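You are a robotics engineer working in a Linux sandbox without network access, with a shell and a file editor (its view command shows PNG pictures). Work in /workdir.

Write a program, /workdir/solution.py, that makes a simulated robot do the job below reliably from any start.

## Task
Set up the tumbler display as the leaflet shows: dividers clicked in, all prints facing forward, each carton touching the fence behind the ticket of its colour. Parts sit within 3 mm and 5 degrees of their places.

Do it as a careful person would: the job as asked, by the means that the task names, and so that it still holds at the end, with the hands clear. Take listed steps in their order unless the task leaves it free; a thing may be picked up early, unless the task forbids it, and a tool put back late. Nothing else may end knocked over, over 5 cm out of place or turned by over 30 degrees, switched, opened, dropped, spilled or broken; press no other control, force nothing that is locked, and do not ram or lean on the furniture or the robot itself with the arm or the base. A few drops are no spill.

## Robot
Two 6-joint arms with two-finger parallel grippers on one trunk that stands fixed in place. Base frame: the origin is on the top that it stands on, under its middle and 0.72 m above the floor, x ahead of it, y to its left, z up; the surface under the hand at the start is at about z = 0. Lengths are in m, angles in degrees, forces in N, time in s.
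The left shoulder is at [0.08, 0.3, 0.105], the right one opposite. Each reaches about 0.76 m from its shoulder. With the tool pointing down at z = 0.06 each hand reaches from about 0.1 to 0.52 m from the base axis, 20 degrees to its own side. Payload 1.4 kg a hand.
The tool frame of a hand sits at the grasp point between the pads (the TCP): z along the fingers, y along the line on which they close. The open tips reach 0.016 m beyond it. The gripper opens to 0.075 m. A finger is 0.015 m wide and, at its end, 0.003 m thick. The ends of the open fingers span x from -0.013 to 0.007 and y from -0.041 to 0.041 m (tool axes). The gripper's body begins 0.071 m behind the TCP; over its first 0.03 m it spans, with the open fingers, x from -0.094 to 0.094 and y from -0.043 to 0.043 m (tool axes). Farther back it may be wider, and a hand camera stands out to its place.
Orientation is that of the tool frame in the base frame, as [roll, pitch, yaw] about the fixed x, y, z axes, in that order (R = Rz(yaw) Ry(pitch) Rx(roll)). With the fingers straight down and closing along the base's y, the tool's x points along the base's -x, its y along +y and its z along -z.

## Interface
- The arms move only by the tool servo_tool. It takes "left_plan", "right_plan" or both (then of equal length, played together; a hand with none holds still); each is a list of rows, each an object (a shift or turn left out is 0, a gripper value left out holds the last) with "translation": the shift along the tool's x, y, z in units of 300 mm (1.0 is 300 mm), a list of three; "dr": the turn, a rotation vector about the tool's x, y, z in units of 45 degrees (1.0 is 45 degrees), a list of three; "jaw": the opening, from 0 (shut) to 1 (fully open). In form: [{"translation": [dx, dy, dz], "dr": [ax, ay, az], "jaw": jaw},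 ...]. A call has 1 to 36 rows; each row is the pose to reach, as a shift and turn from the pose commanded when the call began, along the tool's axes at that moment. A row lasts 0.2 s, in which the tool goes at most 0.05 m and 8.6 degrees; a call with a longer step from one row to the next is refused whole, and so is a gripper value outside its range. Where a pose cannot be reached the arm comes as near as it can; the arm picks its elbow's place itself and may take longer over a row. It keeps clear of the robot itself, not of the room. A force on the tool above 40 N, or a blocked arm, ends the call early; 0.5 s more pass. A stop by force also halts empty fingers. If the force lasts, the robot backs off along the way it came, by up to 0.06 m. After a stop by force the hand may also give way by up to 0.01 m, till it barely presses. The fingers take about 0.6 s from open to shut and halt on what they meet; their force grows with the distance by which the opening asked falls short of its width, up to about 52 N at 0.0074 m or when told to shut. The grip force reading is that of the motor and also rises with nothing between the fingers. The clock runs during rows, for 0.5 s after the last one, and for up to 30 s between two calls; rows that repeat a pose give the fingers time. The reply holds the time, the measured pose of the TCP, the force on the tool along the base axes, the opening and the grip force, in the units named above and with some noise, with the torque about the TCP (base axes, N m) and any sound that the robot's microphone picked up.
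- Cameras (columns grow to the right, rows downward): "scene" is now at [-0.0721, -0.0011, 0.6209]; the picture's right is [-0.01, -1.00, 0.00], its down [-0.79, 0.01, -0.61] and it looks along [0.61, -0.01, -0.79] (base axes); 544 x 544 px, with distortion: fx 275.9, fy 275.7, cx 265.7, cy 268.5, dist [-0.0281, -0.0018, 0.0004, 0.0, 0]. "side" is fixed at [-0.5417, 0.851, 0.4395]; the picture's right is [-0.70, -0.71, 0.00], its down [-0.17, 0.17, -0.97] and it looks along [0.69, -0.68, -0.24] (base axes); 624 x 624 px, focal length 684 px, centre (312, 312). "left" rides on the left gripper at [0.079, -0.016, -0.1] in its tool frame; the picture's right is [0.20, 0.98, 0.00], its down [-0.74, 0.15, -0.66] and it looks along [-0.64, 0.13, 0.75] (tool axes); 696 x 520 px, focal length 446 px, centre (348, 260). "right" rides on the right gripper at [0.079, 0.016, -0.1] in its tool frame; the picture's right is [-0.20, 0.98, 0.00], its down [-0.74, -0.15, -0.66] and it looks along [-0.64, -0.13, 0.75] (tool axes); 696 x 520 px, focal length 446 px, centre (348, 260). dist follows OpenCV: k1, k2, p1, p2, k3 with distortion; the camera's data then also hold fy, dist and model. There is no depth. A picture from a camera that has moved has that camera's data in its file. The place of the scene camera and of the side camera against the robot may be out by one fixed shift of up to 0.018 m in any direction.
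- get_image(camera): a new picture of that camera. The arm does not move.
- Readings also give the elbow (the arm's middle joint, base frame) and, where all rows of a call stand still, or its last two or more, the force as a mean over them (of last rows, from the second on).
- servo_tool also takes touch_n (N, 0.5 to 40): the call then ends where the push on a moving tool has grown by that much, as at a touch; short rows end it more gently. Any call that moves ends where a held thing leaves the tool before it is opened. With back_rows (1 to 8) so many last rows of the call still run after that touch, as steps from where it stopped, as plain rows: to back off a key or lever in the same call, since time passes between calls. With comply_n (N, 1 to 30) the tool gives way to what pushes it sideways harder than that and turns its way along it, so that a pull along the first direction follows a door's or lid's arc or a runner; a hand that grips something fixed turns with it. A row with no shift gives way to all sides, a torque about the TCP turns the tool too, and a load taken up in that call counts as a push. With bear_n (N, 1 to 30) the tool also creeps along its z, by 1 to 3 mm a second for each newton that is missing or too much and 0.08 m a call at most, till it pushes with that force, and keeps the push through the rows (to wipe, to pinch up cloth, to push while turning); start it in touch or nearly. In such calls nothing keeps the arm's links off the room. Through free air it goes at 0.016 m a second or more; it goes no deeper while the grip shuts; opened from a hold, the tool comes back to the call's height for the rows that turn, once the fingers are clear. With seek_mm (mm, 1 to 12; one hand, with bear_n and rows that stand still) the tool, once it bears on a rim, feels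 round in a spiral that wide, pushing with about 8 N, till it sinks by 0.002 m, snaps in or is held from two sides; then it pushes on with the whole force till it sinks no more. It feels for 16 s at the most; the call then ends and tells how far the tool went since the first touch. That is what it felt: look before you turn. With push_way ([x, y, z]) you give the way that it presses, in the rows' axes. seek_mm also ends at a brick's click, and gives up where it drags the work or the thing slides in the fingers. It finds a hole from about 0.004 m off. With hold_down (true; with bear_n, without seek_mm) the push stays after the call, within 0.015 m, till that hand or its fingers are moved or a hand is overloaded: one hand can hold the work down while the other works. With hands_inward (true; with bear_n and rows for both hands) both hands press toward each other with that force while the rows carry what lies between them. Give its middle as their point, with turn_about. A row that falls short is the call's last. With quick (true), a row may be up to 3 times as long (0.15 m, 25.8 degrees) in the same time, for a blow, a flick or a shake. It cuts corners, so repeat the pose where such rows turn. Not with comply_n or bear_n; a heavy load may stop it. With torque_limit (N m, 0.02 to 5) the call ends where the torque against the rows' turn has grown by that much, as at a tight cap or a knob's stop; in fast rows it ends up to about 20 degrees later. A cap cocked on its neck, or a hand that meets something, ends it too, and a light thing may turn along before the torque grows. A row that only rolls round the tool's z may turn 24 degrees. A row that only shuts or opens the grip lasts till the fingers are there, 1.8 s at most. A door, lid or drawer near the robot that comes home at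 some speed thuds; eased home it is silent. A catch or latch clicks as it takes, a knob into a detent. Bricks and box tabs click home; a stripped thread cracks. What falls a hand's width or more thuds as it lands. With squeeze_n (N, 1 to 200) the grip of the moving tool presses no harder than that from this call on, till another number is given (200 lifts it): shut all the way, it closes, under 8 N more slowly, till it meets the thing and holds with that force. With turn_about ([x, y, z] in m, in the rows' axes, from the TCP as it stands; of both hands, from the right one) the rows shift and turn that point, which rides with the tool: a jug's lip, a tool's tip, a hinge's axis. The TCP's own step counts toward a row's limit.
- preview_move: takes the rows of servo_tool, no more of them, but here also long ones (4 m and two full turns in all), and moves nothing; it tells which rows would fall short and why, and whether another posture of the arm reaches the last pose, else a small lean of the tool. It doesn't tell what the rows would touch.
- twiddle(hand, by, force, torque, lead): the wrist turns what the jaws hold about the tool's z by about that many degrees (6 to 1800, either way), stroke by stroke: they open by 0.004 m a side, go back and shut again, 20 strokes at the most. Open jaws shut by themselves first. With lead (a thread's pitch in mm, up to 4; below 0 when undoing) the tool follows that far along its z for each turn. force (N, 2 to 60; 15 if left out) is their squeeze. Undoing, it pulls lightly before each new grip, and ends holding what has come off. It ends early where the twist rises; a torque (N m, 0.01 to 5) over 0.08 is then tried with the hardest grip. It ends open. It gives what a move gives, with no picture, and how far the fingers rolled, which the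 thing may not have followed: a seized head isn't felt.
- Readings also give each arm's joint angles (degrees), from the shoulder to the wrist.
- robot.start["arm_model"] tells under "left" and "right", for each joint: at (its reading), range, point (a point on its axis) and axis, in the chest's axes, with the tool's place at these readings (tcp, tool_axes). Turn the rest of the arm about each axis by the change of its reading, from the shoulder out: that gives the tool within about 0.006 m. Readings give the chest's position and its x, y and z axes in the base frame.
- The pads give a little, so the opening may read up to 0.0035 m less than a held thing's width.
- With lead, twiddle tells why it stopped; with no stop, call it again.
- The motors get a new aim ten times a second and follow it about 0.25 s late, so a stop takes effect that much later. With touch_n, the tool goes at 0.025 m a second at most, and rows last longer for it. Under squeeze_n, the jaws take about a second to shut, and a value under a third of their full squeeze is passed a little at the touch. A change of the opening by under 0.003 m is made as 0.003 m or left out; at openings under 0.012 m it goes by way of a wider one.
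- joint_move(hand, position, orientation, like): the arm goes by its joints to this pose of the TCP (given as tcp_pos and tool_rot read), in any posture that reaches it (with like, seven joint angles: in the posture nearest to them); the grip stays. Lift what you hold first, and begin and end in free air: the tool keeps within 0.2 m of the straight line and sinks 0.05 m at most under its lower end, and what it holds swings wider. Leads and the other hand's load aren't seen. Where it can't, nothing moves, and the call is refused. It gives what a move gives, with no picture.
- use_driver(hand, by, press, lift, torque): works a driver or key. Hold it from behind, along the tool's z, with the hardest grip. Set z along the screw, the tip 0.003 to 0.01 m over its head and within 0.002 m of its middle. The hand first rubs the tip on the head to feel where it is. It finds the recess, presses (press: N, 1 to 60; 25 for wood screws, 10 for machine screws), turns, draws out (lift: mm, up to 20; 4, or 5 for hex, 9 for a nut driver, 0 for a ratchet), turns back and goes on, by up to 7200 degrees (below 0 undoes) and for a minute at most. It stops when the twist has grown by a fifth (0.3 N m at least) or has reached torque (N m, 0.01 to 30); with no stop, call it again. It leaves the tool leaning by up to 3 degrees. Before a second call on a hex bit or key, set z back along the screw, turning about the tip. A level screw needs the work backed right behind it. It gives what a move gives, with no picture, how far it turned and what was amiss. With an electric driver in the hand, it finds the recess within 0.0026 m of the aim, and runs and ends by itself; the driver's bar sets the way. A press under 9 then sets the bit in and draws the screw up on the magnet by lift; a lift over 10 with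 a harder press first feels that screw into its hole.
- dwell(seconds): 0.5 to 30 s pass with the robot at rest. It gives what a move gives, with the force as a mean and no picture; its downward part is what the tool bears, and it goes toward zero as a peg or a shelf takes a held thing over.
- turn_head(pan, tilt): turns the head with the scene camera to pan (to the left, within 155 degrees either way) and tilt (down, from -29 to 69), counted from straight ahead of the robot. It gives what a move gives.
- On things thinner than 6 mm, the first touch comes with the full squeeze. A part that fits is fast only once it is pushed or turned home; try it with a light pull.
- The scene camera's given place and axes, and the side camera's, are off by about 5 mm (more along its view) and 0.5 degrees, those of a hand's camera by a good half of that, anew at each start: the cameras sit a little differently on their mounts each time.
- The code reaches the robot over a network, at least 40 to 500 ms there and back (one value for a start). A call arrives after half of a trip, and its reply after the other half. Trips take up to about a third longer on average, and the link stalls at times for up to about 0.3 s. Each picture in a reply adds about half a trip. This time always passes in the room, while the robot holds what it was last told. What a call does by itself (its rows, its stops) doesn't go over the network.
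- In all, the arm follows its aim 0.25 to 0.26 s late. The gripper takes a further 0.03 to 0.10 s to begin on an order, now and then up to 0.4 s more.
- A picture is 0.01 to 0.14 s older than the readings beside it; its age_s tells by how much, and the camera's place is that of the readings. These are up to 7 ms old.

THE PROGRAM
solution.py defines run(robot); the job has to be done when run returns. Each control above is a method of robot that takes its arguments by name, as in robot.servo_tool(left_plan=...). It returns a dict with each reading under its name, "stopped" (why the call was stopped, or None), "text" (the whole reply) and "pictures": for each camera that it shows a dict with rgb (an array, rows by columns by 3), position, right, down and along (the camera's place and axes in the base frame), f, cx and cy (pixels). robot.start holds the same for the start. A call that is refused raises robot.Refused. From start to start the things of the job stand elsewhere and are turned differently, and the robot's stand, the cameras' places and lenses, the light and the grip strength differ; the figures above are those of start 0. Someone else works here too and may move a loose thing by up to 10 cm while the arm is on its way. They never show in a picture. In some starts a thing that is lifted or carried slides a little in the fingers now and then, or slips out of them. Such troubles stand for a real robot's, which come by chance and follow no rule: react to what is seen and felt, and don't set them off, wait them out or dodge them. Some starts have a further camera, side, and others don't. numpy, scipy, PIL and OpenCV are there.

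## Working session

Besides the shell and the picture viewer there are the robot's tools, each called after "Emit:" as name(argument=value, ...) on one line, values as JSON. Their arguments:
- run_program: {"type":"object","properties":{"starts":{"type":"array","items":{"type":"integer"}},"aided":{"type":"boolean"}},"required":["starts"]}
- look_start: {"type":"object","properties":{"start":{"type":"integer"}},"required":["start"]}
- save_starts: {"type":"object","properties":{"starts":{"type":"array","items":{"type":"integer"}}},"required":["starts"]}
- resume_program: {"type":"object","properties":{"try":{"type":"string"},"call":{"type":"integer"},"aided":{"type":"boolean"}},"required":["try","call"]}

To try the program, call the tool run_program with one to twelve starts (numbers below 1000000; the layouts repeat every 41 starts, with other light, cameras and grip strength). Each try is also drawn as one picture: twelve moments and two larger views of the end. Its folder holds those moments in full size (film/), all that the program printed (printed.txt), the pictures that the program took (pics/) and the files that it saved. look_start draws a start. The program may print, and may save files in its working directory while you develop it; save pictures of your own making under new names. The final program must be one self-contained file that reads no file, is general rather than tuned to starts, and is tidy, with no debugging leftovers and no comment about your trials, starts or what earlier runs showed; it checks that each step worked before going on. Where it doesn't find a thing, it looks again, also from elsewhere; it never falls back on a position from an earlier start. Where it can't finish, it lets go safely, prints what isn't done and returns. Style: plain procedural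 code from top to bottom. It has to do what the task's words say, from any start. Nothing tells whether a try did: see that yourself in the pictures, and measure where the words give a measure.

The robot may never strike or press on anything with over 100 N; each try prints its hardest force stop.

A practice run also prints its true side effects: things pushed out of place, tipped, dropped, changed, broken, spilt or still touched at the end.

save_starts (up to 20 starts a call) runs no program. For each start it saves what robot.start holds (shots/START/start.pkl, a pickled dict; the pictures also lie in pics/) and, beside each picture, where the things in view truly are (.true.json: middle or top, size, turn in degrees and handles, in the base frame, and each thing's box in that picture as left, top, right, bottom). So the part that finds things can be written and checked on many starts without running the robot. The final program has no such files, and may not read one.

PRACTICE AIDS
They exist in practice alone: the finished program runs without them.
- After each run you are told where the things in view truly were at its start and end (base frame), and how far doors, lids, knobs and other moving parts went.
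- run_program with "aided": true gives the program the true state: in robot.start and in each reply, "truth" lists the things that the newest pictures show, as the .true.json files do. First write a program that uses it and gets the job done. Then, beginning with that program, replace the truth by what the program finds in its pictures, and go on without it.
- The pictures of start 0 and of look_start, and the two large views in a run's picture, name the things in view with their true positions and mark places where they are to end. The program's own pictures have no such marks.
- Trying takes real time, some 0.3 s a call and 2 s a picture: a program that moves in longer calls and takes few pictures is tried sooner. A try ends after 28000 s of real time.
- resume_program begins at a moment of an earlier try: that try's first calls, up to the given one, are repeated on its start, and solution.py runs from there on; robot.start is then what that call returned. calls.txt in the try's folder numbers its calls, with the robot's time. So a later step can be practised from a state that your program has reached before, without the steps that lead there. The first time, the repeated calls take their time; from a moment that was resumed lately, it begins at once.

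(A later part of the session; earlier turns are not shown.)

```bash
cd /workdir; sed -n '1700,1865p' runs/055_start3009/out.txt | cut -c1-230
```

```text
    v476 right blue carton MISS 0.48/125 z=1.2 [0.2 -0.2 0.1 | 0.0 0.0 -0.2]
    v476 right ticket 1 MISS 0.66/34 z=0.8 [-0.3 0.0 0.1 | -0.3 -0.2 -0.0]
    v476 right ticket 2 MISS 0.92/12 z=0.6 [-0.1 -0.3 0.2 | -0.1 0.0 0.1]
  seat ticket 3 [-0.3 -0.3 2.0 | 3.7 -0.2 0.1]
  TRUE ticket 3 in deck [65.6 -75.5 26.0] believed [65.6 -76.6 28.0] tilt 3 yaw 0 [0.007, 0.045]
DONE ticket 3 [-0.3 -0.3 2.0 | 3.7 -0.2 0.1]
    v477 scene deck ok 0.71/483 z=0.1 [0.0 0.0 -0.0 | 0.0 0.0 -0.0]
    v477 scene leaflet stand ok 0.81/455 z=0.1 [-0.0 -0.0 0.0 | 0.0 -0.0 -0.0]
    watch left ('yellow carton', 'deck') 80 [4.20 4.66 5.12]
    watch right ('yellow carton', 'deck') 80 [3.69 3.70 3.88]
    watch right ('yellow carton', 'deck') 145 [3.37 3.45 4.10]
    travel right 1 gap [38 72 83 66 53] [37.9] [107 -43 133 78 55 -94] [0] room [38]
    v478 right deck ok 0.56/320 z=1.5 [-1.3 4.9 2.9 | 0.6 0.4 -0.4]
    v478 right yellow carton ok 0.94/139 z=1.6 [2.4 2.3 -0.0 | -0.2 0.7 1.7]
    v478 right pink carton MISS 0.37/176 z=0.7 [-0.2 0.1 -0.0 | -0.1 0.0 0.0]
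    v478 right blue carton MISS 0.21/136 z=0.7 [0.2 0.0 -0.1 | -0.0 0.1 -0.0]
    v478 right ticket 1 MISS 0.00/0 z=0.0 [-0.0 -0.0 0.0 | 0.0 0.0 -0.0]
    v478 right ticket 2 ok 0.87/51 z=0.6 [0.0 -0.2 0.2 | -0.0 0.0 0.1]
    v478 right ticket 3 ok 0.83/49 z=0.8 [-0.1 0.4 -0.6 | -0.2 0.0 0.1]
  seat yellow carton [2.2 2.3 -0.2 | -0.2 0.5 1.6]
  TRUE yellow carton in deck [-63.8 -21.1 81.0] believed [-63.3 -20.0 80.3] tilt 0 yaw 1 [0.018, 0.143]
    watch left ('pink carton', 'deck') 80 [5.27 7.68 8.05]
    watch right ('pink carton', 'deck') 80 [4.89 4.97 5.24]
    watch right ('pink carton', 'deck') 168 [3.91 4.00 4.02]
    travel right 1 gap [52 54 47 82 54] [29.9] [-2 -46 123 79 -23 97] [0] room [30]
    v479 right deck ok 0.65/276 z=1.0 [-2.6 -3.7 -3.6 | -0.3 0.2 -0.1]
    v479 right pink carton ok 0.90/166 z=1.8 [1.9 5.5 0.1 | -0.6 0.4 2.8]
    v479 right yellow carton ok 0.91/136 z=1.8 [-0.8 -0.3 -0.4 | -0.2 0.1 0.1]
    v479 right blue carton MISS 0.20/152 z=0.9 [0.1 0.0 0.0 | 0.1 0.1 -0.0]
    v479 right ticket 1 ok 0.84/49 z=0.8 [-0.2 0.1 -0.4 | -0.7 -0.2 -0.0]
    v479 right ticket 2 ok 0.84/50 z=0.8 [0.0 0.0 -0.1 | -0.2 0.0 0.0]
    v479 right ticket 3 ok 0.85/71 z=0.8 [0.2 0.2 -0.1 | 0.1 -0.0 -0.1]
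  seat pink carton [2.0 5.5 0.1 | -0.4 0.3 2.8]
  TRUE pink carton in deck [1.6 -17.1 81.0] believed [2.3 -16.5 80.6] tilt 0 yaw 3 [0.018, 0.143]
    travel right 0 gap [53 65 69 64 52] [51.9] [-25 -30 72 48 0 0] [0] room [57]
    watch left ('pink carton', 'deck') 200 [3.82 6.37 6.89]
    travel left 0 gap [52 123 122 110 41] [40.8] [-48 39 34 79 22 -105] [0] room [41]
    v480 left  deck ok 0.62/218 z=0.3 [-0.5 -0.5 -1.4 | 0.0 -0.1 -0.1]
    v480 left  pink carton ok 0.88/190 z=1.5 [1.6 6.4 0.1 | 0.3 -0.2 2.8]
    v480 left  yellow carton ok 0.86/73 z=2.2 [-0.2 -0.4 -0.1 | 0.1 -0.5 0.1]
    v480 left  blue carton MISS 0.16/190 z=1.6 [0.2 -0.1 0.1 | 0.2 0.2 0.0]
    v480 left  ticket 1 ok 0.90/70 z=0.9 [0.2 -0.1 -0.3 | -0.3 -0.0 0.1]
    v480 left  ticket 2 ok 0.88/42 z=0.4 [-0.1 0.1 -0.0 | 0.1 0.0 0.0]
    v480 left  ticket 3 ok 0.97/23 z=0.7 [-0.0 0.1 -0.2 | -0.1 -0.1 0.0]
  seat pink carton [1.8 6.5 0.0 | 0.0 0.2 2.7]
  TRUE pink carton in deck [1.6 -17.1 81.0] believed [2.0 -16.1 80.5] tilt 0 yaw 3 [0.018, 0.143]
    watch left ('blue carton', 'deck') 80 [10.73 12.42 13.63]
    watch right ('blue carton', 'deck') 80 [3.89 4.01 4.33]
    travel left 0 gap [40 110 121 124 52] [39.6] [25 -30 72 48 0 0] [0] room [40]
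    watch right ('blue carton', 'deck') 200 [3.65 3.94 4.02]
    travel right 0 gap [54 74 84 85 76] [54.3] [11 -39 116 79 -2 -79] [0] room [85]
    v481 right deck ok 0.63/283 z=0.5 [0.9 -0.4 0.9 | 0.1 -0.2 0.2]
    v481 right blue carton ok 0.93/190 z=2.8 [0.7 13.7 0.5 | -0.3 -0.1 5.6]
    v481 right yellow carton ok 0.93/28 z=1.3 [-0.2 -0.0 -0.1 | 0.1 -0.3 -0.0]
    v481 right pink carton ok 0.95/103 z=0.8 [-0.1 0.0 -0.3 | 0.0 -0.1 0.0]
    v481 right ticket 1 ok 0.84/71 z=0.4 [0.0 0.2 -0.0 | 0.2 0.0 -0.0]
    v481 right ticket 2 ok 0.92/71 z=0.5 [0.1 0.1 -0.1 | 0.1 -0.0 0.1]
    v481 right ticket 3 ok 0.91/71 z=0.9 [0.1 -0.1 -0.2 | 0.0 0.1 0.0]
  seat blue carton [0.7 14.0 0.1 | -0.3 0.1 5.7]
  TRUE blue carton in deck [66.8 -8.2 81.0] believed [66.8 -8.2 80.6] tilt 0 yaw 6 [0.018, 0.143]
    travel right 0 gap [75 85 83 72 52] [51.9] [-25 -30 72 48 0 0] [0] room [83]
    watch left ('blue carton', 'deck') 200 [7.91 9.88 10.14]
    travel left 0 gap [51 112 124 120 77] [50.7] [-64 14 45 79 0 -104] [0] room [77]
    v482 left  deck ok 0.62/394 z=0.3 [0.3 1.8 -0.2 | 0.0 -0.1 0.1]
    v482 left  blue carton ok 0.77/162 z=2.9 [0.9 13.7 0.1 | -0.7 0.1 5.4]
    v482 left  yellow carton ok 0.80/190 z=2.2 [0.5 -0.5 0.6 | 0.1 -0.0 -0.0]
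    v482 left  pink carton ok 0.81/130 z=0.8 [0.1 -0.1 0.2 | -0.0 -0.1 -0.1]
    v482 left  ticket 1 ok 0.83/71 z=0.5 [0.0 0.1 -0.1 | -0.0 -0.0 -0.1]
    v482 left  ticket 2 ok 0.79/50 z=0.6 [-0.1 -0.0 -0.1 | -0.1 -0.0 -0.1]
    v482 left  ticket 3 ok 0.82/71 z=0.2 [0.0 -0.0 0.0 | -0.1 -0.0 -0.0]
  seat blue carton [0.3 13.7 -0.0 | -0.5 0.0 5.4]
  TRUE blue carton in deck [66.8 -8.2 81.0] believed [66.3 -8.2 80.5] tilt 0 yaw 6 [0.018, 0.143]
REVIEW carton ['pink carton', 'blue carton']
    v483 scene deck ok 0.67/482 z=0.1 [-0.0 0.0 0.0 | -0.0 -0.0 -0.0]
    v483 scene leaflet stand ok 0.70/254 z=0.2 [-0.0 0.0 0.0 | 0.0 0.0 -0.0]
  deck ease [0.91 0.28] 0.8758069258665947
PLAN pink carton 0 0.7933673469387754 left [0.0 0.0 102.8 | 0.0 135.0 0.0]
    standoff [9 41] [22 -28 43] [79 65] [44 32]
    travel left 0 gap [74 69 61 50 41] [40.8] [-75 23 66 53 -25 -28] [0] room [41]
    v484 left  deck MISS 0.00/0 z=0.0 [-0.0 0.0 0.0 | 0.0 0.0 -0.0]
    offlook misses the deck
    v485 left  header MISS 0.65/63 z=0.9 [-2.0 2.5 -0.6 | 0.2 0.5 -0.0]
    v485 left  fence MISS 0.00/0 z=0.0 [0.0 -0.0 0.0 | -0.0 -0.0 -0.0]
    v485 left  divider 1 MISS 0.00/0 z=0.0 [-0.0 0.0 -0.0 | 0.0 -0.0 -0.0]
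    v485 left  divider 2 MISS 0.00/0 z=0.0 [0.0 0.0 0.0 | 0.0 -0.0 0.0]
    v485 left  divider 3 MISS 0.00/0 z=0.0 [-0.0 0.0 -0.0 | 0.0 0.0 0.0]
    v485 left  divider 4 MISS 0.00/0 z=0.0 [0.0 0.0 0.0 | 0.0 0.0 -0.0]
    v485 left  yellow carton MISS 0.00/0 z=0.0 [0.0 0.0 0.0 | 0.0 0.0 -0.0]
    v485 left  pink carton ok 0.92/61 z=1.1 [1.2 -0.5 -1.2 | -0.3 -0.4 0.0]
    v485 left  blue carton ok 0.91/77 z=1.8 [-0.4 0.1 -0.9 | 0.0 0.4 -0.0]
    v485 left  ticket 1 MISS 0.00/0 z=0.0 [-0.0 0.0 -0.0 | -0.0 0.0 0.0]
    v485 left  ticket 2 MISS 0.00/0 z=0.0 [0.0 0.0 -0.0 | 0.0 0.0 -0.0]
    v485 left  ticket 3 MISS 0.00/0 z=0.0 [0.0 0.0 0.0 | 0.0 -0.0 -0.0]
    offlook deck [-1.7 -0.2 0.2] base [-14.1 -5.8 0.1] bias [0.3 -0.3 -1.5 -2.7 -0.7 -0.5]
    travel left 3 gap [39 43 48 44 9] [9.3] [-77 13 89 40 -26 -29] [0] room [9]
    v486 left  deck MISS 0.00/0 z=0.0 [0.0 -0.0 0.0 | 0.0 0.0 0.0]
    v486 left  pink carton ok 0.98/74 z=0.8 [1.7 -1.6 0.1 | -0.3 0.3 0.0]
    v487 left  deck MISS 0.00/0 z=0.0 [0.0 0.0 -0.0 | -0.0 0.0 -0.0]
    v487 left  pink carton ok 0.88/54 z=1.1 [-0.4 0.7 0.2 | 0.2 0.2 0.0]
  gripped 0.0553 [-0.7 -0.3 0.3 | 0.1 -0.6 0.1]
    v488 left  pink carton MISS 0.00/0 z=0.0 [0.0 0.0 0.0 | -0.0 -0.0 -0.0]
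    watch right ('pink carton', 'deck') 0 []
    v489 scene deck ok 0.70/367 z=0.1 [-0.0 0.0 0.0 | -0.0 0.0 -0.0]
    v490 left  deck MISS 0.00/0 z=0.0 [0.0 -0.0 -0.0 | -0.0 -0.0 -0.0]
    v491 scene pink carton MISS 1.00/13 z=0.4 [-0.1 -0.9 0.0 | -0.2 -0.0 -0.0]
    v492 left  pink carton MISS 0.00/0 z=0.0 [0.0 0.0 0.0 | 0.0 -0.0 0.0]
    v493 scene pink carton MISS 1.00/13 z=0.4 [-0.1 -0.9 0.0 | -0.2 -0.0 -0.0]
    v494 left  pink carton MISS 0.00/0 z=0.0 [-0.0 0.0 -0.0 | 0.0 -0.0 -0.0]
RAISE 5 the pink carton is not where it was @ persist do_step set_in shelve measure lose call 1373
Trouble: the pink carton is not where it was
    travel left 3 gap [8 75 127 127 52] [8.0] [25 -30 72 48 0 0] [0] room [8]
  MOVED ('little tumbler carton', 0) [1.6 -18.7 0.0] -> [1.7 -15.7 0.0] v 494
    v495 scene deck ok 0.68/482 z=0.0 [0.0 -0.0 0.0 | -0.0 0.0 -0.0]
    v495 scene leaflet stand ok 0.83/446 z=0.1 [-0.0 -0.0 0.0 | 0.0 0.0 -0.0]
    watch right ('pink carton', 'deck') 192 [3.91 4.03 4.46]
    travel right 0 gap [54 69 74 69 45] [45.0] [79 -47 129 79 28 -93] [0] room [49]
    v496 right deck ok 0.66/226 z=0.4 [-1.3 1.4 -0.9 | 0.1 0.1 -0.1]
    v496 right pink carton ok 0.91/195 z=0.2 [0.1 -0.4 0.1 | -0.9 0.3 0.1]
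    v496 right yellow carton ok 0.93/123 z=1.2 [0.1 0.1 -0.2 | -0.4 -0.2 -0.1]
    v496 right blue carton ok 0.70/111 z=1.2 [0.6 -0.0 0.4 | -0.0 -0.2 -0.1]
    v496 right ticket 1 ok 0.74/43 z=0.6 [-0.0 0.1 -0.0 | 0.1 0.0 0.0]
    v496 right ticket 2 ok 0.90/72 z=0.6 [0.0 -0.0 0.0 | 0.1 0.0 0.0]
    v496 right ticket 3 MISS 0.62/50 z=0.6 [0.0 0.0 -0.0 | -0.1 -0.0 0.0]
    v497 scene deck ok 0.67/388 z=0.1 [0.0 0.0 0.0 | -0.0 0.0 0.0]
    v497 scene leaflet stand ok 0.83/446 z=0.1 [-0.0 -0.0 0.0 | 0.0 -0.0 -0.0]
  deck ease [0.91 0.27] 0.8640087436336495
PLAN pink carton 0 0.7933673469387754 left [0.0 0.0 102.8 | 0.0 135.0 0.0]
    travel right 0 gap [47 67 72 67 52] [47.2] [-25 -30 72 48 0 0] [0] room [52]
    standoff [8 40] [23 -20 35] [83 75] [45 36]
    travel left 1 gap [50 125 127 94 40] [37.8] [-75 21 71 49 -25 -27] [0] room [38]
    v498 left  deck MISS 0.00/0 z=0.0 [0.0 0.0 0.0 | -0.0 0.0 0.0]
    offlook misses the deck
    v499 left  header ok 0.79/54 z=1.8 [-2.3 1.5 -0.1 | -1.2 0.1 0.3]
    v499 left  fence MISS 0.00/0 z=0.0 [-0.0 0.0 0.0 | 0.0 0.0 -0.0]
    v499 left  divider 1 MISS 0.00/0 z=0.0 [-0.0 0.0 0.0 | -0.0 0.0 0.0]
    v499 left  divider 2 MISS 0.00/0 z=0.0 [0.0 0.0 0.0 | 0.0 0.0 0.0]
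    v499 left  divider 3 MISS 0.00/0 z=0.0 [-0.0 0.0 -0.0 | 0.0 -0.0 -0.0]
    v499 left  divider 4 MISS 0.00/0 z=0.0 [0.0 0.0 0.0 | -0.0 -0.0 -0.0]
    v499 left  yellow carton MISS 0.75/12 z=1.7 [-0.6 -3.0 -0.3 | 0.4 0.1 0.6]
    v499 left  pink carton ok 0.84/73 z=3.0 [-0.2 -1.0 -1.0 | 1.1 -0.4 0.0]
    v499 left  blue carton ok 0.83/75 z=1.4 [-0.3 -0.4 0.0 | 0.0 0.2 -0.2]
    v499 left  ticket 1 MISS 0.00/0 z=0.0 [0.0 -0.0 0.0 | 0.0 -0.0 -0.0]
    v499 left  ticket 2 MISS 0.00/0 z=0.0 [0.0 0.0 0.0 | -0.0 -0.0 0.0]
    v499 left  ticket 3 MISS 0.00/0 z=0.0 [0.0 0.0 0.0 | 0.0 0.0 0.0]
    offlook deck [1.5 -0.3 -0.1] base [-12.7 -4.9 1.3] bias [0.2 -0.2 -1.2 -3.3 -0.7 -0.3]
    travel left 3 gap [41 74 67 52 9] [9.4] [-77 14 89 40 -26 -30] [0] room [9]
    v500 left  deck MISS 0.00/0 z=0.0 [0.0 0.0 0.0 | 0.0 0.0 0.0]
    v500 left  pink carton ok 0.94/74 z=1.1 [2.2 -0.6 -0.5 | 0.0 0.1 -0.3]
    v501 left  deck MISS 0.00/0 z=0.0 [0.0 -0.0 0.0 | -0.0 -0.0 -0.0]
    v501 left  pink carton ok 0.91/54 z=1.0 [-0.7 0.6 0.0 | 0.2 0.2 -0.0]
  gripped 0.0553 [0.1 -0.2 0.3 | -0.2 -0.2 0.4]
    v502 left  pink carton MISS 0.00/0 z=0.0 [-0.0 -0.0 -0.0 | -0.0 0.0 0.0]
    watch right ('pink carton', 'deck') 0 []
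    v503 scene deck ok 0.71/369 z=0.1 [-0.0 0.0 0.0 | 0.0 0.0 -0.0]
    v504 left  deck MISS 0.00/0 z=0.0 [0.0 0.0 0.0 | 0.0 -0.0 -0.0]
    v505 scene pink carton MISS 1.00/15 z=0.3 [-0.0 -0.6 0.0 | -0.1 -0.0 -0.0]
    v506 left  pink carton MISS 0.00/0 z=0.0 [0.0 0.0 0.0 | -0.0 -0.0 0.0]
    v507 scene pink carton MISS 1.00/15 z=0.3 [-0.0 -0.6 0.0 | -0.1 -0.0 -0.0]
    v508 left  pink carton MISS 0.00/0 z=0.0 [0.0 -0.0 0.0 | -0.0 -0.0 -0.0]
RAISE 6 the pink carton is not where it was @ persist do_step set_in shelve measure lose call 1398
Trouble: the pink carton is not where it was
    travel left 3 gap [8 89 129 127 52] [8.5] [25 -30 72 48 0 0] [0] room [8]
    v509 scene deck ok 0.69/483 z=0.0 [-0.0 0.0 0.0 | -0.0 0.0 -0.0]
    v509 scene leaflet stand ok 0.83/445 z=0.1 [-0.0 -0.0 0.0 | 0.0 -0.0 -0.0]
    watch right ('pink carton', 'deck') 183 [3.41 3.47 3.63]
    travel right 0 gap [54 68 71 66 52] [52.4] [-7 -47 126 79 -33 86] [0] room [54]
```

```bash
cd /workdir; grep -n "MOVED\|TRUE\|  seat" runs/055_start3009/out.txt | sed -n '1,400p' | awk -F: '$1>730 && $1<1780' | cut -c1-200
```

```text
759:  TRUE yellow carton in deck [-44.9 -14.5 161.0] believed [-46.9 -13.8 160.2] tilt 10 yaw 0 [0.094, 0.228]
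765:  TRUE yellow carton in deck [-56.3 -14.7 143.0] believed [-56.7 -13.0 142.1] tilt 9 yaw 0 [0.076, 0.209]
774:  TRUE yellow carton in deck [-65.8 -10.9 88.0] believed [-66.4 -10.7 87.4] tilt 2 yaw 0 [0.024, 0.152]
782:  TRUE yellow carton in deck [-65.8 -10.9 88.0] believed [-65.9 -23.8 80.7] tilt 2 yaw 0 [0.024, 0.152]
783:  MOVED ('front fence', 0) [-0.5 -51.9 0.0] -> [0.2 -52.6 7.0] v 235
789:  TRUE yellow carton in deck [-66.5 -24.3 81.0] believed [-65.5 -23.6 80.3] tilt 1 yaw 0 [0.018, 0.144]
797:  seat yellow carton [-0.4 -0.1 0.0 | -0.2 0.1 -1.2]
798:  TRUE yellow carton in deck [-66.4 -22.9 81.0] believed [-66.3 -22.4 80.5] tilt 0 yaw 0 [0.018, 0.143]
827:  TRUE pink carton in deck [26.3 -13.4 160.0] believed [25.1 -12.1 159.6] tilt 10 yaw 0 [0.092, 0.228]
833:  TRUE pink carton in deck [8.4 -15.1 143.0] believed [7.6 -13.2 142.3] tilt 10 yaw 0 [0.076, 0.209]
844:  TRUE pink carton in deck [-1.2 -11.3 88.0] believed [-1.7 -10.8 86.8] tilt 2 yaw 0 [0.025, 0.152]
852:  TRUE pink carton in deck [-1.2 -11.3 88.0] believed [0.3 -23.8 79.5] tilt 2 yaw 0 [0.025, 0.152]
858:  TRUE pink carton in deck [1.7 -24.4 81.0] believed [2.0 -24.6 81.7] tilt 1 yaw 0 [0.018, 0.144]
867:  TRUE pink carton in deck [1.7 -24.4 81.0] believed [-3.2 -24.9 81.5] tilt 1 yaw 0 [0.018, 0.144]
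868:  MOVED ('little tumbler carton', 0) [1.7 -24.4 1.0] -> [-2.5 -23.9 1.0] v 257
874:  TRUE pink carton in deck [-2.5 -23.9 81.0] believed [-2.0 -24.7 81.7] tilt 1 yaw 0 [0.018, 0.144]
883:  seat pink carton [-2.9 -0.2 -0.0 | -0.2 -0.0 0.1]
884:  TRUE pink carton in deck [-2.4 -22.5 81.0] believed [-2.9 -22.5 80.5] tilt 0 yaw 0 [0.018, 0.143]
891:  seat pink carton [-2.2 -0.6 0.1 | -0.3 -0.1 -0.0]
892:  TRUE pink carton in deck [-2.4 -22.5 81.0] believed [-2.3 -22.8 80.6] tilt 0 yaw 0 [0.018, 0.143]
931:  TRUE pink carton in deck [-2.5 -23.9 87.0] believed [-4.4 -23.9 86.5] tilt 0 yaw 0 [0.024, 0.149]
941:  TRUE pink carton in deck [-2.5 -23.9 87.0] believed [-0.3 -23.4 80.5] tilt 0 yaw 0 [0.024, 0.149]
942:  MOVED ('little tumbler carton', 0) [-2.5 -23.9 1.0] -> [3.9 -23.9 1.0] v 273
948:  TRUE pink carton in deck [3.9 -23.9 81.0] believed [-0.2 -23.6 80.8] tilt 1 yaw 0 [0.018, 0.144]
957:  seat pink carton [2.2 -1.5 0.5 | -0.0 -0.1 -0.7]
958:  TRUE pink carton in deck [3.3 -23.1 81.0] believed [2.1 -24.0 81.0] tilt 0 yaw 0 [0.018, 0.143]
996:  TRUE blue carton in deck [90.0 -9.5 157.0] believed [89.8 -10.5 157.7] tilt 10 yaw 0 [0.09, 0.223]
1002:  TRUE blue carton in deck [72.1 -11.1 140.0] believed [72.3 -12.4 141.6] tilt 10 yaw 0 [0.074, 0.207]
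1014:  TRUE blue carton in deck [64.3 -11.0 87.0] believed [63.9 -10.9 88.1] tilt 2 yaw 0 [0.023, 0.151]
1021:  TRUE blue carton in deck [64.3 -11.0 87.0] believed [64.9 -24.9 81.6] tilt 2 yaw 0 [0.023, 0.151]
1027:  TRUE blue carton in deck [65.7 -24.0 81.0] believed [65.9 -24.4 81.9] tilt 1 yaw 0 [0.018, 0.144]
1037:  seat blue carton [-1.1 1.1 0.5 | 0.3 0.0 -1.2]
1038:  TRUE blue carton in deck [65.9 -22.6 81.0] believed [64.9 -21.8 81.0] tilt 0 yaw 0 [0.018, 0.143]
1050:  seat yellow carton [-1.2 -0.9 -0.2 | -0.2 0.0 -0.0]
1051:  TRUE yellow carton in deck [-66.4 -22.9 81.0] believed [-67.2 -23.2 80.3] tilt 0 yaw 0 [0.018, 0.143]
1060:  seat pink carton [2.8 -0.3 0.3 | 0.1 -0.0 0.3]
1061:  TRUE pink carton in deck [3.3 -23.1 81.0] believed [2.7 -22.9 80.8] tilt 0 yaw 0 [0.018, 0.143]
1070:  seat blue carton [-1.0 0.2 0.2 | -0.0 0.1 -0.6]
1071:  TRUE blue carton in deck [65.9 -22.6 81.0] believed [65.1 -22.3 80.7] tilt 0 yaw 0 [0.018, 0.143]
1082:  seat fence [-0.5 0.0 -2.0 | 2.8 -0.0 0.0]
1083:  TRUE fence in deck [0.2 -52.6 25.0] believed [-0.5 -52.9 23.0] tilt 5 yaw 180 [0.007, 0.043]
1108:  TRUE fence in deck [0.2 -52.6 25.0] believed [-0.7 -52.9 23.5] tilt 5 yaw 180 [0.007, 0.043]
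1113:  MOVED ('front fence', 0) [0.2 -52.6 7.0] -> [0.2 -52.6 0.0] v 311
1119:  seat fence [-0.5 -0.1 1.2 | -2.0 -0.1 0.1]
1120:  TRUE fence in deck [0.2 -52.6 25.0] believed [-0.5 -51.4 26.2] tilt 0 yaw 180 [0.007, 0.043]
1128:  TRUE fence in deck [0.2 -52.6 25.0] believed [-0.4 -52.1 24.9] tilt 0 yaw 180 [0.007, 0.043]
1134:  TRUE fence in deck [0.2 -52.6 25.0] believed [-0.5 -52.1 25.0] tilt 0 yaw 180 [0.007, 0.043]
1165:  MOVED ('little tumbler carton', 2) [65.7 -24.0 1.0] -> [65.1 -21.4 0.0] v 319
1169:  MOVED ('little tumbler carton', -2) [-66.5 -24.3 1.0] -> [-66.5 -21.8 0.0] v 321
1173:  MOVED ('little tumbler carton', 0) [3.9 -23.9 1.0] -> [2.5 -21.5 0.0] v 323
1180:  MOVED ('lane divider', -3) [-99.3 6.4 1.0] -> [-98.7 9.2 0.0] v 327
1209:  MOVED ('little tumbler carton', 2) [65.1 -21.4 0.0] -> [66.6 -18.6 0.0] v 343
1213:  MOVED ('little tumbler carton', -2) [-66.5 -21.8 0.0] -> [-63.5 -22.7 0.0] v 345
1220:  MOVED ('little tumbler carton', 2) [66.6 -18.6 0.0] -> [66.8 -14.2 0.0] v 349
1224:  MOVED ('little tumbler carton', 2) [66.8 -14.2 0.0] -> [67.1 -11.8 0.0] v 351
1255:  MOVED ('little tumbler carton', 0) [2.5 -21.5 0.0] -> [1.6 -18.7 0.0] v 361
1265:  MOVED ('front fence', 0) [0.2 -52.6 0.0] -> [0.0 -52.3 4.0] v 367
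1269:  MOVED ('little tumbler carton', 2) [67.1 -11.8 0.0] -> [65.9 -8.8 0.0] v 369
1276:  MOVED ('front fence', 0) [0.0 -52.3 4.0] -> [-0.1 -51.7 0.0] v 373
1373:  TRUE ticket 2 in deck [-65.7 -78.3 69.0] believed [-65.6 -78.5 69.4] tilt 18 yaw -2 [0.047, 0.091]
1379:  TRUE ticket 2 in deck [-65.7 -78.3 49.0] believed [-64.8 -78.3 48.6] tilt 19 yaw -2 [0.027, 0.07]
1392:  TRUE ticket 2 in deck [-66.8 -74.0 26.0] believed [-65.5 -73.6 26.0] tilt 5 yaw 0 [0.007, 0.045]
1396:  TRUE ticket 2 in deck [-66.8 -74.0 26.0] believed [-65.5 -73.6 26.0] tilt 5 yaw 0 [0.007, 0.045]
1400:  TRUE ticket 2 in deck [-66.8 -74.0 26.0] believed [-65.5 -73.6 26.0] tilt 5 yaw 0 [0.007, 0.045]
1404:  TRUE ticket 2 in deck [-66.8 -74.0 26.0] believed [-65.6 -73.6 26.1] tilt 5 yaw 0 [0.007, 0.045]
1408:  TRUE ticket 2 in deck [-66.8 -74.0 26.0] believed [-65.5 -73.6 26.1] tilt 5 yaw 0 [0.007, 0.045]
1412:  TRUE ticket 2 in deck [-66.8 -74.0 26.0] believed [-65.5 -73.6 26.1] tilt 5 yaw 0 [0.007, 0.045]
1416:  TRUE ticket 2 in deck [-66.8 -74.0 26.0] believed [-65.5 -73.6 26.0] tilt 5 yaw 0 [0.007, 0.045]
1417:  MOVED ('yellow price ticket', -2) [-66.8 -74.0 5.0] -> [-66.2 -74.8 0.0] v 410
1421:  TRUE ticket 2 in deck [-66.2 -74.8 26.0] believed [-65.6 -75.3 26.0] tilt 0 yaw 0 [0.007, 0.045]
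1425:  TRUE ticket 2 in deck [-66.2 -74.8 26.0] believed [-65.5 -75.1 26.1] tilt 0 yaw 0 [0.007, 0.045]
1429:  TRUE ticket 2 in deck [-66.2 -74.8 26.0] believed [-65.5 -75.2 26.1] tilt 0 yaw 0 [0.007, 0.045]
1433:  TRUE ticket 2 in deck [-66.2 -74.8 26.0] believed [-65.5 -75.2 26.1] tilt 0 yaw 0 [0.007, 0.045]
1437:  TRUE ticket 2 in deck [-66.2 -74.8 26.0] believed [-65.6 -75.2 26.1] tilt 0 yaw 0 [0.007, 0.045]
1441:  TRUE ticket 2 in deck [-66.2 -74.8 26.0] believed [-65.6 -75.2 26.1] tilt 0 yaw 0 [0.007, 0.045]
1445:  TRUE ticket 2 in deck [-66.2 -74.8 26.0] believed [-65.6 -75.2 26.1] tilt 0 yaw 0 [0.007, 0.045]
1446:  MOVED ('yellow price ticket', -2) [-66.2 -74.8 0.0] -> [-66.9 -75.4 3.0] v 417
1450:  TRUE ticket 2 in deck [-66.9 -75.4 26.0] believed [-65.7 -75.8 26.0] tilt 3 yaw 0 [0.007, 0.045]
1454:  TRUE ticket 2 in deck [-66.9 -75.4 26.0] believed [-65.7 -75.7 26.0] tilt 3 yaw 0 [0.007, 0.045]
1465:  seat ticket 2 [-0.5 -0.1 1.1 | 2.7 -0.2 -0.1]
1466:  TRUE ticket 2 in deck [-66.9 -75.4 26.0] believed [-66.5 -76.0 27.0] tilt 3 yaw 0 [0.007, 0.045]
1492:  TRUE ticket 1 in deck [-2.6 -77.8 69.0] believed [-1.8 -77.1 69.3] tilt 19 yaw -3 [0.047, 0.09]
1498:  TRUE ticket 1 in deck [0.3 -76.6 50.0] believed [1.3 -76.7 49.5] tilt 19 yaw -2 [0.028, 0.071]
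1512:  TRUE ticket 1 in deck [-0.1 -73.0 26.0] believed [0.1 -73.6 26.0] tilt 5 yaw 0 [0.007, 0.045]
1516:  TRUE ticket 1 in deck [-0.1 -73.0 26.0] believed [0.1 -73.6 26.0] tilt 5 yaw 0 [0.007, 0.045]
1520:  TRUE ticket 1 in deck [-0.1 -73.0 26.0] believed [0.1 -73.6 26.0] tilt 5 yaw 0 [0.007, 0.045]
1524:  TRUE ticket 1 in deck [-0.1 -73.0 26.0] believed [0.1 -73.6 26.0] tilt 5 yaw 0 [0.007, 0.045]
1528:  TRUE ticket 1 in deck [-0.1 -73.0 26.0] believed [0.2 -73.6 26.0] tilt 5 yaw 0 [0.007, 0.045]
1532:  TRUE ticket 1 in deck [0.5 -73.8 26.0] believed [0.2 -73.6 26.0] tilt 5 yaw 0 [0.007, 0.045]
1536:  TRUE ticket 1 in deck [-0.2 -74.4 26.0] believed [0.1 -73.9 26.0] tilt 4 yaw 0 [0.007, 0.045]
1540:  TRUE ticket 1 in deck [-0.2 -74.4 26.0] believed [0.1 -74.1 26.0] tilt 3 yaw 0 [0.007, 0.045]
1541:  MOVED ('pink price ticket', 0) [-0.1 -73.0 5.0] -> [-0.3 -75.8 3.0] v 439
1545:  TRUE ticket 1 in deck [-0.3 -75.8 26.0] believed [-0.2 -75.8 26.0] tilt 3 yaw 0 [0.007, 0.045]
1549:  TRUE ticket 1 in deck [-0.3 -75.8 26.0] believed [-0.0 -75.8 26.0] tilt 3 yaw 0 [0.007, 0.045]
1561:  seat ticket 1 [0.3 -0.0 0.9 | 3.3 0.2 0.1]
1562:  TRUE ticket 1 in deck [-0.3 -75.8 26.0] believed [0.4 -76.1 26.9] tilt 3 yaw 0 [0.007, 0.045]
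1592:  TRUE ticket 3 in deck [66.2 -77.6 68.0] believed [66.6 -77.7 68.4] tilt 18 yaw -1 [0.047, 0.089]
1598:  TRUE ticket 3 in deck [66.9 -77.0 48.0] believed [66.4 -76.7 48.5] tilt 18 yaw -1 [0.027, 0.07]
1612:  TRUE ticket 3 in deck [65.0 -73.3 26.0] believed [65.6 -73.6 26.1] tilt 5 yaw 0 [0.007, 0.045]
1616:  TRUE ticket 3 in deck [65.0 -73.3 26.0] believed [65.5 -73.6 26.1] tilt 5 yaw 0 [0.007, 0.045]
1620:  TRUE ticket 3 in deck [65.0 -73.3 26.0] believed [65.5 -73.6 26.1] tilt 5 yaw 0 [0.007, 0.045]
1624:  TRUE ticket 3 in deck [65.0 -73.3 26.0] believed [65.6 -73.6 26.1] tilt 5 yaw 0 [0.007, 0.045]
1628:  TRUE ticket 3 in deck [65.0 -73.3 26.0] believed [65.6 -73.6 26.1] tilt 5 yaw 0 [0.007, 0.045]
1632:  TRUE ticket 3 in deck [65.0 -73.3 26.0] believed [65.7 -73.6 26.1] tilt 5 yaw 0 [0.007, 0.045]
1636:  TRUE ticket 3 in deck [65.0 -73.3 26.0] believed [65.6 -73.6 26.1] tilt 5 yaw 0 [0.007, 0.045]
1640:  TRUE ticket 3 in deck [65.0 -73.3 26.0] believed [65.6 -73.6 26.1] tilt 5 yaw 0 [0.007, 0.045]
1644:  TRUE ticket 3 in deck [65.0 -73.3 26.0] believed [65.6 -73.6 26.1] tilt 5 yaw 0 [0.007, 0.045]
1648:  TRUE ticket 3 in deck [65.0 -73.3 26.0] believed [65.6 -73.6 26.1] tilt 5 yaw 0 [0.007, 0.045]
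1652:  TRUE ticket 3 in deck [65.0 -73.3 26.0] believed [65.6 -73.6 26.1] tilt 5 yaw 0 [0.007, 0.045]
1656:  TRUE ticket 3 in deck [65.7 -74.1 26.0] believed [65.5 -73.7 26.1] tilt 5 yaw 0 [0.007, 0.045]
1657:  MOVED ('blue price ticket', 2) [65.0 -73.3 5.0] -> [65.6 -75.5 0.0] v 467
1661:  TRUE ticket 3 in deck [65.6 -75.5 26.0] believed [65.5 -75.1 26.1] tilt 0 yaw 0 [0.007, 0.045]
1665:  TRUE ticket 3 in deck [65.6 -75.5 26.0] believed [65.4 -75.1 26.1] tilt 0 yaw 0 [0.007, 0.045]
1669:  TRUE ticket 3 in deck [65.6 -75.5 26.0] believed [65.5 -75.0 26.1] tilt 0 yaw 0 [0.007, 0.045]
1673:  TRUE ticket 3 in deck [65.6 -75.5 26.0] believed [65.5 -75.0 26.1] tilt 0 yaw 0 [0.007, 0.045]
1677:  TRUE ticket 3 in deck [65.6 -75.5 26.0] believed [65.5 -75.1 26.1] tilt 0 yaw 0 [0.007, 0.045]
1681:  TRUE ticket 3 in deck [65.6 -75.5 26.0] believed [65.5 -75.1 26.2] tilt 0 yaw 0 [0.007, 0.045]
1682:  MOVED ('blue price ticket', 2) [65.6 -75.5 0.0] -> [65.6 -75.5 3.0] v 473
1686:  TRUE ticket 3 in deck [65.6 -75.5 26.0] believed [65.4 -75.8 26.1] tilt 3 yaw 0 [0.007, 0.045]
1690:  TRUE ticket 3 in deck [65.6 -75.5 26.0] believed [65.5 -75.8 26.0] tilt 3 yaw 0 [0.007, 0.045]
1703:  seat ticket 3 [-0.3 -0.3 2.0 | 3.7 -0.2 0.1]
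1704:  TRUE ticket 3 in deck [65.6 -75.5 26.0] believed [65.6 -76.6 28.0] tilt 3 yaw 0 [0.007, 0.045]
1719:  seat yellow carton [2.2 2.3 -0.2 | -0.2 0.5 1.6]
1720:  TRUE yellow carton in deck [-63.8 -21.1 81.0] believed [-63.3 -20.0 80.3] tilt 0 yaw 1 [0.018, 0.143]
1732:  seat pink carton [2.0 5.5 0.1 | -0.4 0.3 2.8]
1733:  TRUE pink carton in deck [1.6 -17.1 81.0] believed [2.3 -16.5 80.6] tilt 0 yaw 3 [0.018, 0.143]
1744:  seat pink carton [1.8 6.5 0.0 | 0.0 0.2 2.7]
1745:  TRUE pink carton in deck [1.6 -17.1 81.0] believed [2.0 -16.1 80.5] tilt 0 yaw 3 [0.018, 0.143]
1758:  seat blue carton [0.7 14.0 0.1 | -0.3 0.1 5.7]
1759:  TRUE blue carton in deck [66.8 -8.2 81.0] believed [66.8 -8.2 80.6] tilt 0 yaw 6 [0.018, 0.143]
1770:  seat blue carton [0.3 13.7 -0.0 | -0.5 0.0 5.4]
1771:  TRUE blue carton in deck [66.8 -8.2 81.0] believed [66.3 -8.2 80.5] tilt 0 yaw 6 [0.018, 0.143]
```

```bash
cd /workdir; sed -n '1565,1700p' runs/055_start3009/out.txt | grep -v "^    v" | cut -c1-260
```

```text
  deck ease [0.26] 0.7204931553154794
PLAN ticket 3 66 -0.1073711387718096 right [24.0 0.0 35.0 | -0.0 -150.0 -0.0]
    standoff [24 41] [3 -10 24] [-5 5] [17 10]
    travel right 3 gap [44 81 56 51 24] [24.0] [-72 2 131 77 -9 16] [14] room [31]
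    offlook ticket rack [-0.5 0.7 -3.2] base [0.8 1.1 -0.5] bias [-1.1 -0.2 -0.9 -1.3 -0.6 -0.6]
    travel right 3 gap [28 42 43 31 11] [10.9] [-73 2 136 71 -9 15] [21] room [11]
  gripped 0.002 [-5.3 0.8 -3.3 | -0.4 0.4 -0.5]
  ways [16.2 7.5] -1 -1 [2.4 3.5]
    standoff [18 40] [-6 -20 12] [57 47] [12 8]
    travel right 3 gap [19 64 74 52 40] [19.4] [-20 6 114 79 -23 14] [36] room [19]
    offlook deck [1.1 -1.1 2.1] base [-0.1 -0.1 1.2] bias [-1.2 -0.3 -0.7 -1.4 -0.7 -0.6]
    travel right 3 gap [39 34 28 23 18] [17.8] [-15 6 117 74 -25 18] [0] room [18]
    watch left ('ticket 3', 'deck') 200 [8.48 9.26 9.59]
    travel left 0 gap [52 124 127 119 107] [51.7] [-49 26 38 79 23 -94] [0] room [109]
  offset [2.9 3.4 40.8 | 17.0 -6.4 -0.5] sd [0.5 0.3 0.9 | 0.3 0.7 0.2] [array([-0.7,  0.3,  0.5])]
  TRUE ticket 3 in deck [66.2 -77.6 68.0] believed [66.6 -77.7 68.4] tilt 18 yaw -1 [0.047, 0.089]
  offset [2.8 4.4 20.7 | 17.0 -6.9 -0.4] sd [0.4 0.2 0.8 | 0.3 0.7 0.2] [array([0.1, 1.1, 0.1])]
  TRUE ticket 3 in deck [66.9 -77.0 48.0] believed [66.4 -76.7 48.5] tilt 18 yaw -1 [0.027, 0.07]
    settle [0.0 1.7 0.1] [0.00 0.00 0.00 0.00 0.00 0.00]
    settle [0.1 0.7 -0.1] [-0.36 -0.09 0.08 0.01 0.13 0.14]
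  feel [0 0 -1] from [4.6 4.1 17.9] to [3.9 3.6 10.6] held 7
    trail 16.1/0.0 14.5/0.0 12.5/0.0 11.4/0.0 11.1/0.0 10.8/0.5 10.6/1.0
  feel [0 -1 0] from [5.1 3.4 9.6] to [9.3 2.0 5.2] held 5
    trail 3.2,10.8/0.0 2.5,10.6/0.5 2.6,10.6/0.5 -0.5,9.2/1.0 2.0,5.2/-3.5
  feel [-1 0 0] from [9.3 2.0 5.2] to [-0.9 2.2 6.4] held 11
    trail 7.5,6.3/0.0 7.4,6.1/0.0 5.2,6.7/0.5 3.4,6.4/0.5 0.5,6.7/0.5 0.3,6.1/0.1 -0.5,6.4/0.6 -0.8,6.4/0.6 -0.6,6.3/1.1 -0.9,6.4/1.6 -0.9,6.4/2.1
  felt [0.2 1.9 -5.2] top [3.9 3.6 -0.4] True
  level [-1.9 -0.3 6.8 | 16.7 -0.0 -0.1]
  lean ticket 3 True [-2.9] 0.024
  TRUE ticket 3 in deck [65.0 -73.3 26.0] believed [65.6 -73.6 26.1] tilt 5 yaw 0 [0.007, 0.045]
  lean ticket 3 True [-3.0] 0.023
  TRUE ticket 3 in deck [65.0 -73.3 26.0] believed [65.5 -73.6 26.1] tilt 5 yaw 0 [0.007, 0.045]
  lean ticket 3 True [-3.0] 0.022
  TRUE ticket 3 in deck [65.0 -73.3 26.0] believed [65.5 -73.6 26.1] tilt 5 yaw 0 [0.007, 0.045]
  lean ticket 3 True [-2.9] 0.021
  TRUE ticket 3 in deck [65.0 -73.3 26.0] believed [65.6 -73.6 26.1] tilt 5 yaw 0 [0.007, 0.045]
  lean ticket 3 True [-3.0] 0.02
  TRUE ticket 3 in deck [65.0 -73.3 26.0] believed [65.6 -73.6 26.1] tilt 5 yaw 0 [0.007, 0.045]
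  lean ticket 3 True [-3.0] 0.019
  TRUE ticket 3 in deck [65.0 -73.3 26.0] believed [65.7 -73.6 26.1] tilt 5 yaw 0 [0.007, 0.045]
  lean ticket 3 True [-3.0] 0.018
  TRUE ticket 3 in deck [65.0 -73.3 26.0] believed [65.6 -73.6 26.1] tilt 5 yaw 0 [0.007, 0.045]
  lean ticket 3 True [-3.0] 0.017
  TRUE ticket 3 in deck [65.0 -73.3 26.0] believed [65.6 -73.6 26.1] tilt 5 yaw 0 [0.007, 0.045]
  lean ticket 3 True [-3.0] 0.016
  TRUE ticket 3 in deck [65.0 -73.3 26.0] believed [65.6 -73.6 26.1] tilt 5 yaw 0 [0.007, 0.045]
  lean ticket 3 True [-3.1] 0.015
  TRUE ticket 3 in deck [65.0 -73.3 26.0] believed [65.6 -73.6 26.1] tilt 5 yaw 0 [0.007, 0.045]
  lean ticket 3 True [-3.1] 0.014
  TRUE ticket 3 in deck [65.0 -73.3 26.0] believed [65.6 -73.6 26.1] tilt 5 yaw 0 [0.007, 0.045]
  lean ticket 3 True [-2.7] 0.013
  TRUE ticket 3 in deck [65.7 -74.1 26.0] believed [65.5 -73.7 26.1] tilt 5 yaw 0 [0.007, 0.045]
  MOVED ('blue price ticket', 2) [65.0 -73.3 5.0] -> [65.6 -75.5 0.0] v 467
  lean ticket 3 True [-0.1] 0.012
  TRUE ticket 3 in deck [65.6 -75.5 26.0] believed [65.5 -75.1 26.1] tilt 0 yaw 0 [0.007, 0.045]
  lean ticket 3 True [-0.1] 0.011
  TRUE ticket 3 in deck [65.6 -75.5 26.0] believed [65.4 -75.1 26.1] tilt 0 yaw 0 [0.007, 0.045]
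  lean ticket 3 True [-0.1] 0.01
  TRUE ticket 3 in deck [65.6 -75.5 26.0] believed [65.5 -75.0 26.1] tilt 0 yaw 0 [0.007, 0.045]
  lean ticket 3 True [-0.2] 0.01
  TRUE ticket 3 in deck [65.6 -75.5 26.0] believed [65.5 -75.0 26.1] tilt 0 yaw 0 [0.007, 0.045]
  lean ticket 3 True [-0.1] 0.0079
  TRUE ticket 3 in deck [65.6 -75.5 26.0] believed [65.5 -75.1 26.1] tilt 0 yaw 0 [0.007, 0.045]
  lean ticket 3 True [-0.1] 0.0078
  TRUE ticket 3 in deck [65.6 -75.5 26.0] believed [65.5 -75.1 26.2] tilt 0 yaw 0 [0.007, 0.045]
  MOVED ('blue price ticket', 2) [65.6 -75.5 0.0] -> [65.6 -75.5 3.0] v 473
  lean ticket 3 True [1.6] 0.0051
  TRUE ticket 3 in deck [65.6 -75.5 26.0] believed [65.4 -75.8 26.1] tilt 3 yaw 0 [0.007, 0.045]
  lean ticket 3 True [1.7] 0.0201
  TRUE ticket 3 in deck [65.6 -75.5 26.0] believed [65.5 -75.8 26.0] tilt 3 yaw 0 [0.007, 0.045]
    watch left ('ticket 3', 'deck') 80 [31.94 32.10 32.11]
    watch right ('ticket 3', 'deck') 36 [6.51 6.67 8.08]
    travel left 0 gap [105 115 124 122 52] [51.9] [25 -30 72 48 0 0] [0] room [105]
    watch right ('ticket 3', 'deck') 33 [7.30 7.37 7.56]
    travel right 3 gap [10 49 52 47 39] [9.9] [10 -21 121 79 1 -62] [0] room [10]
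```

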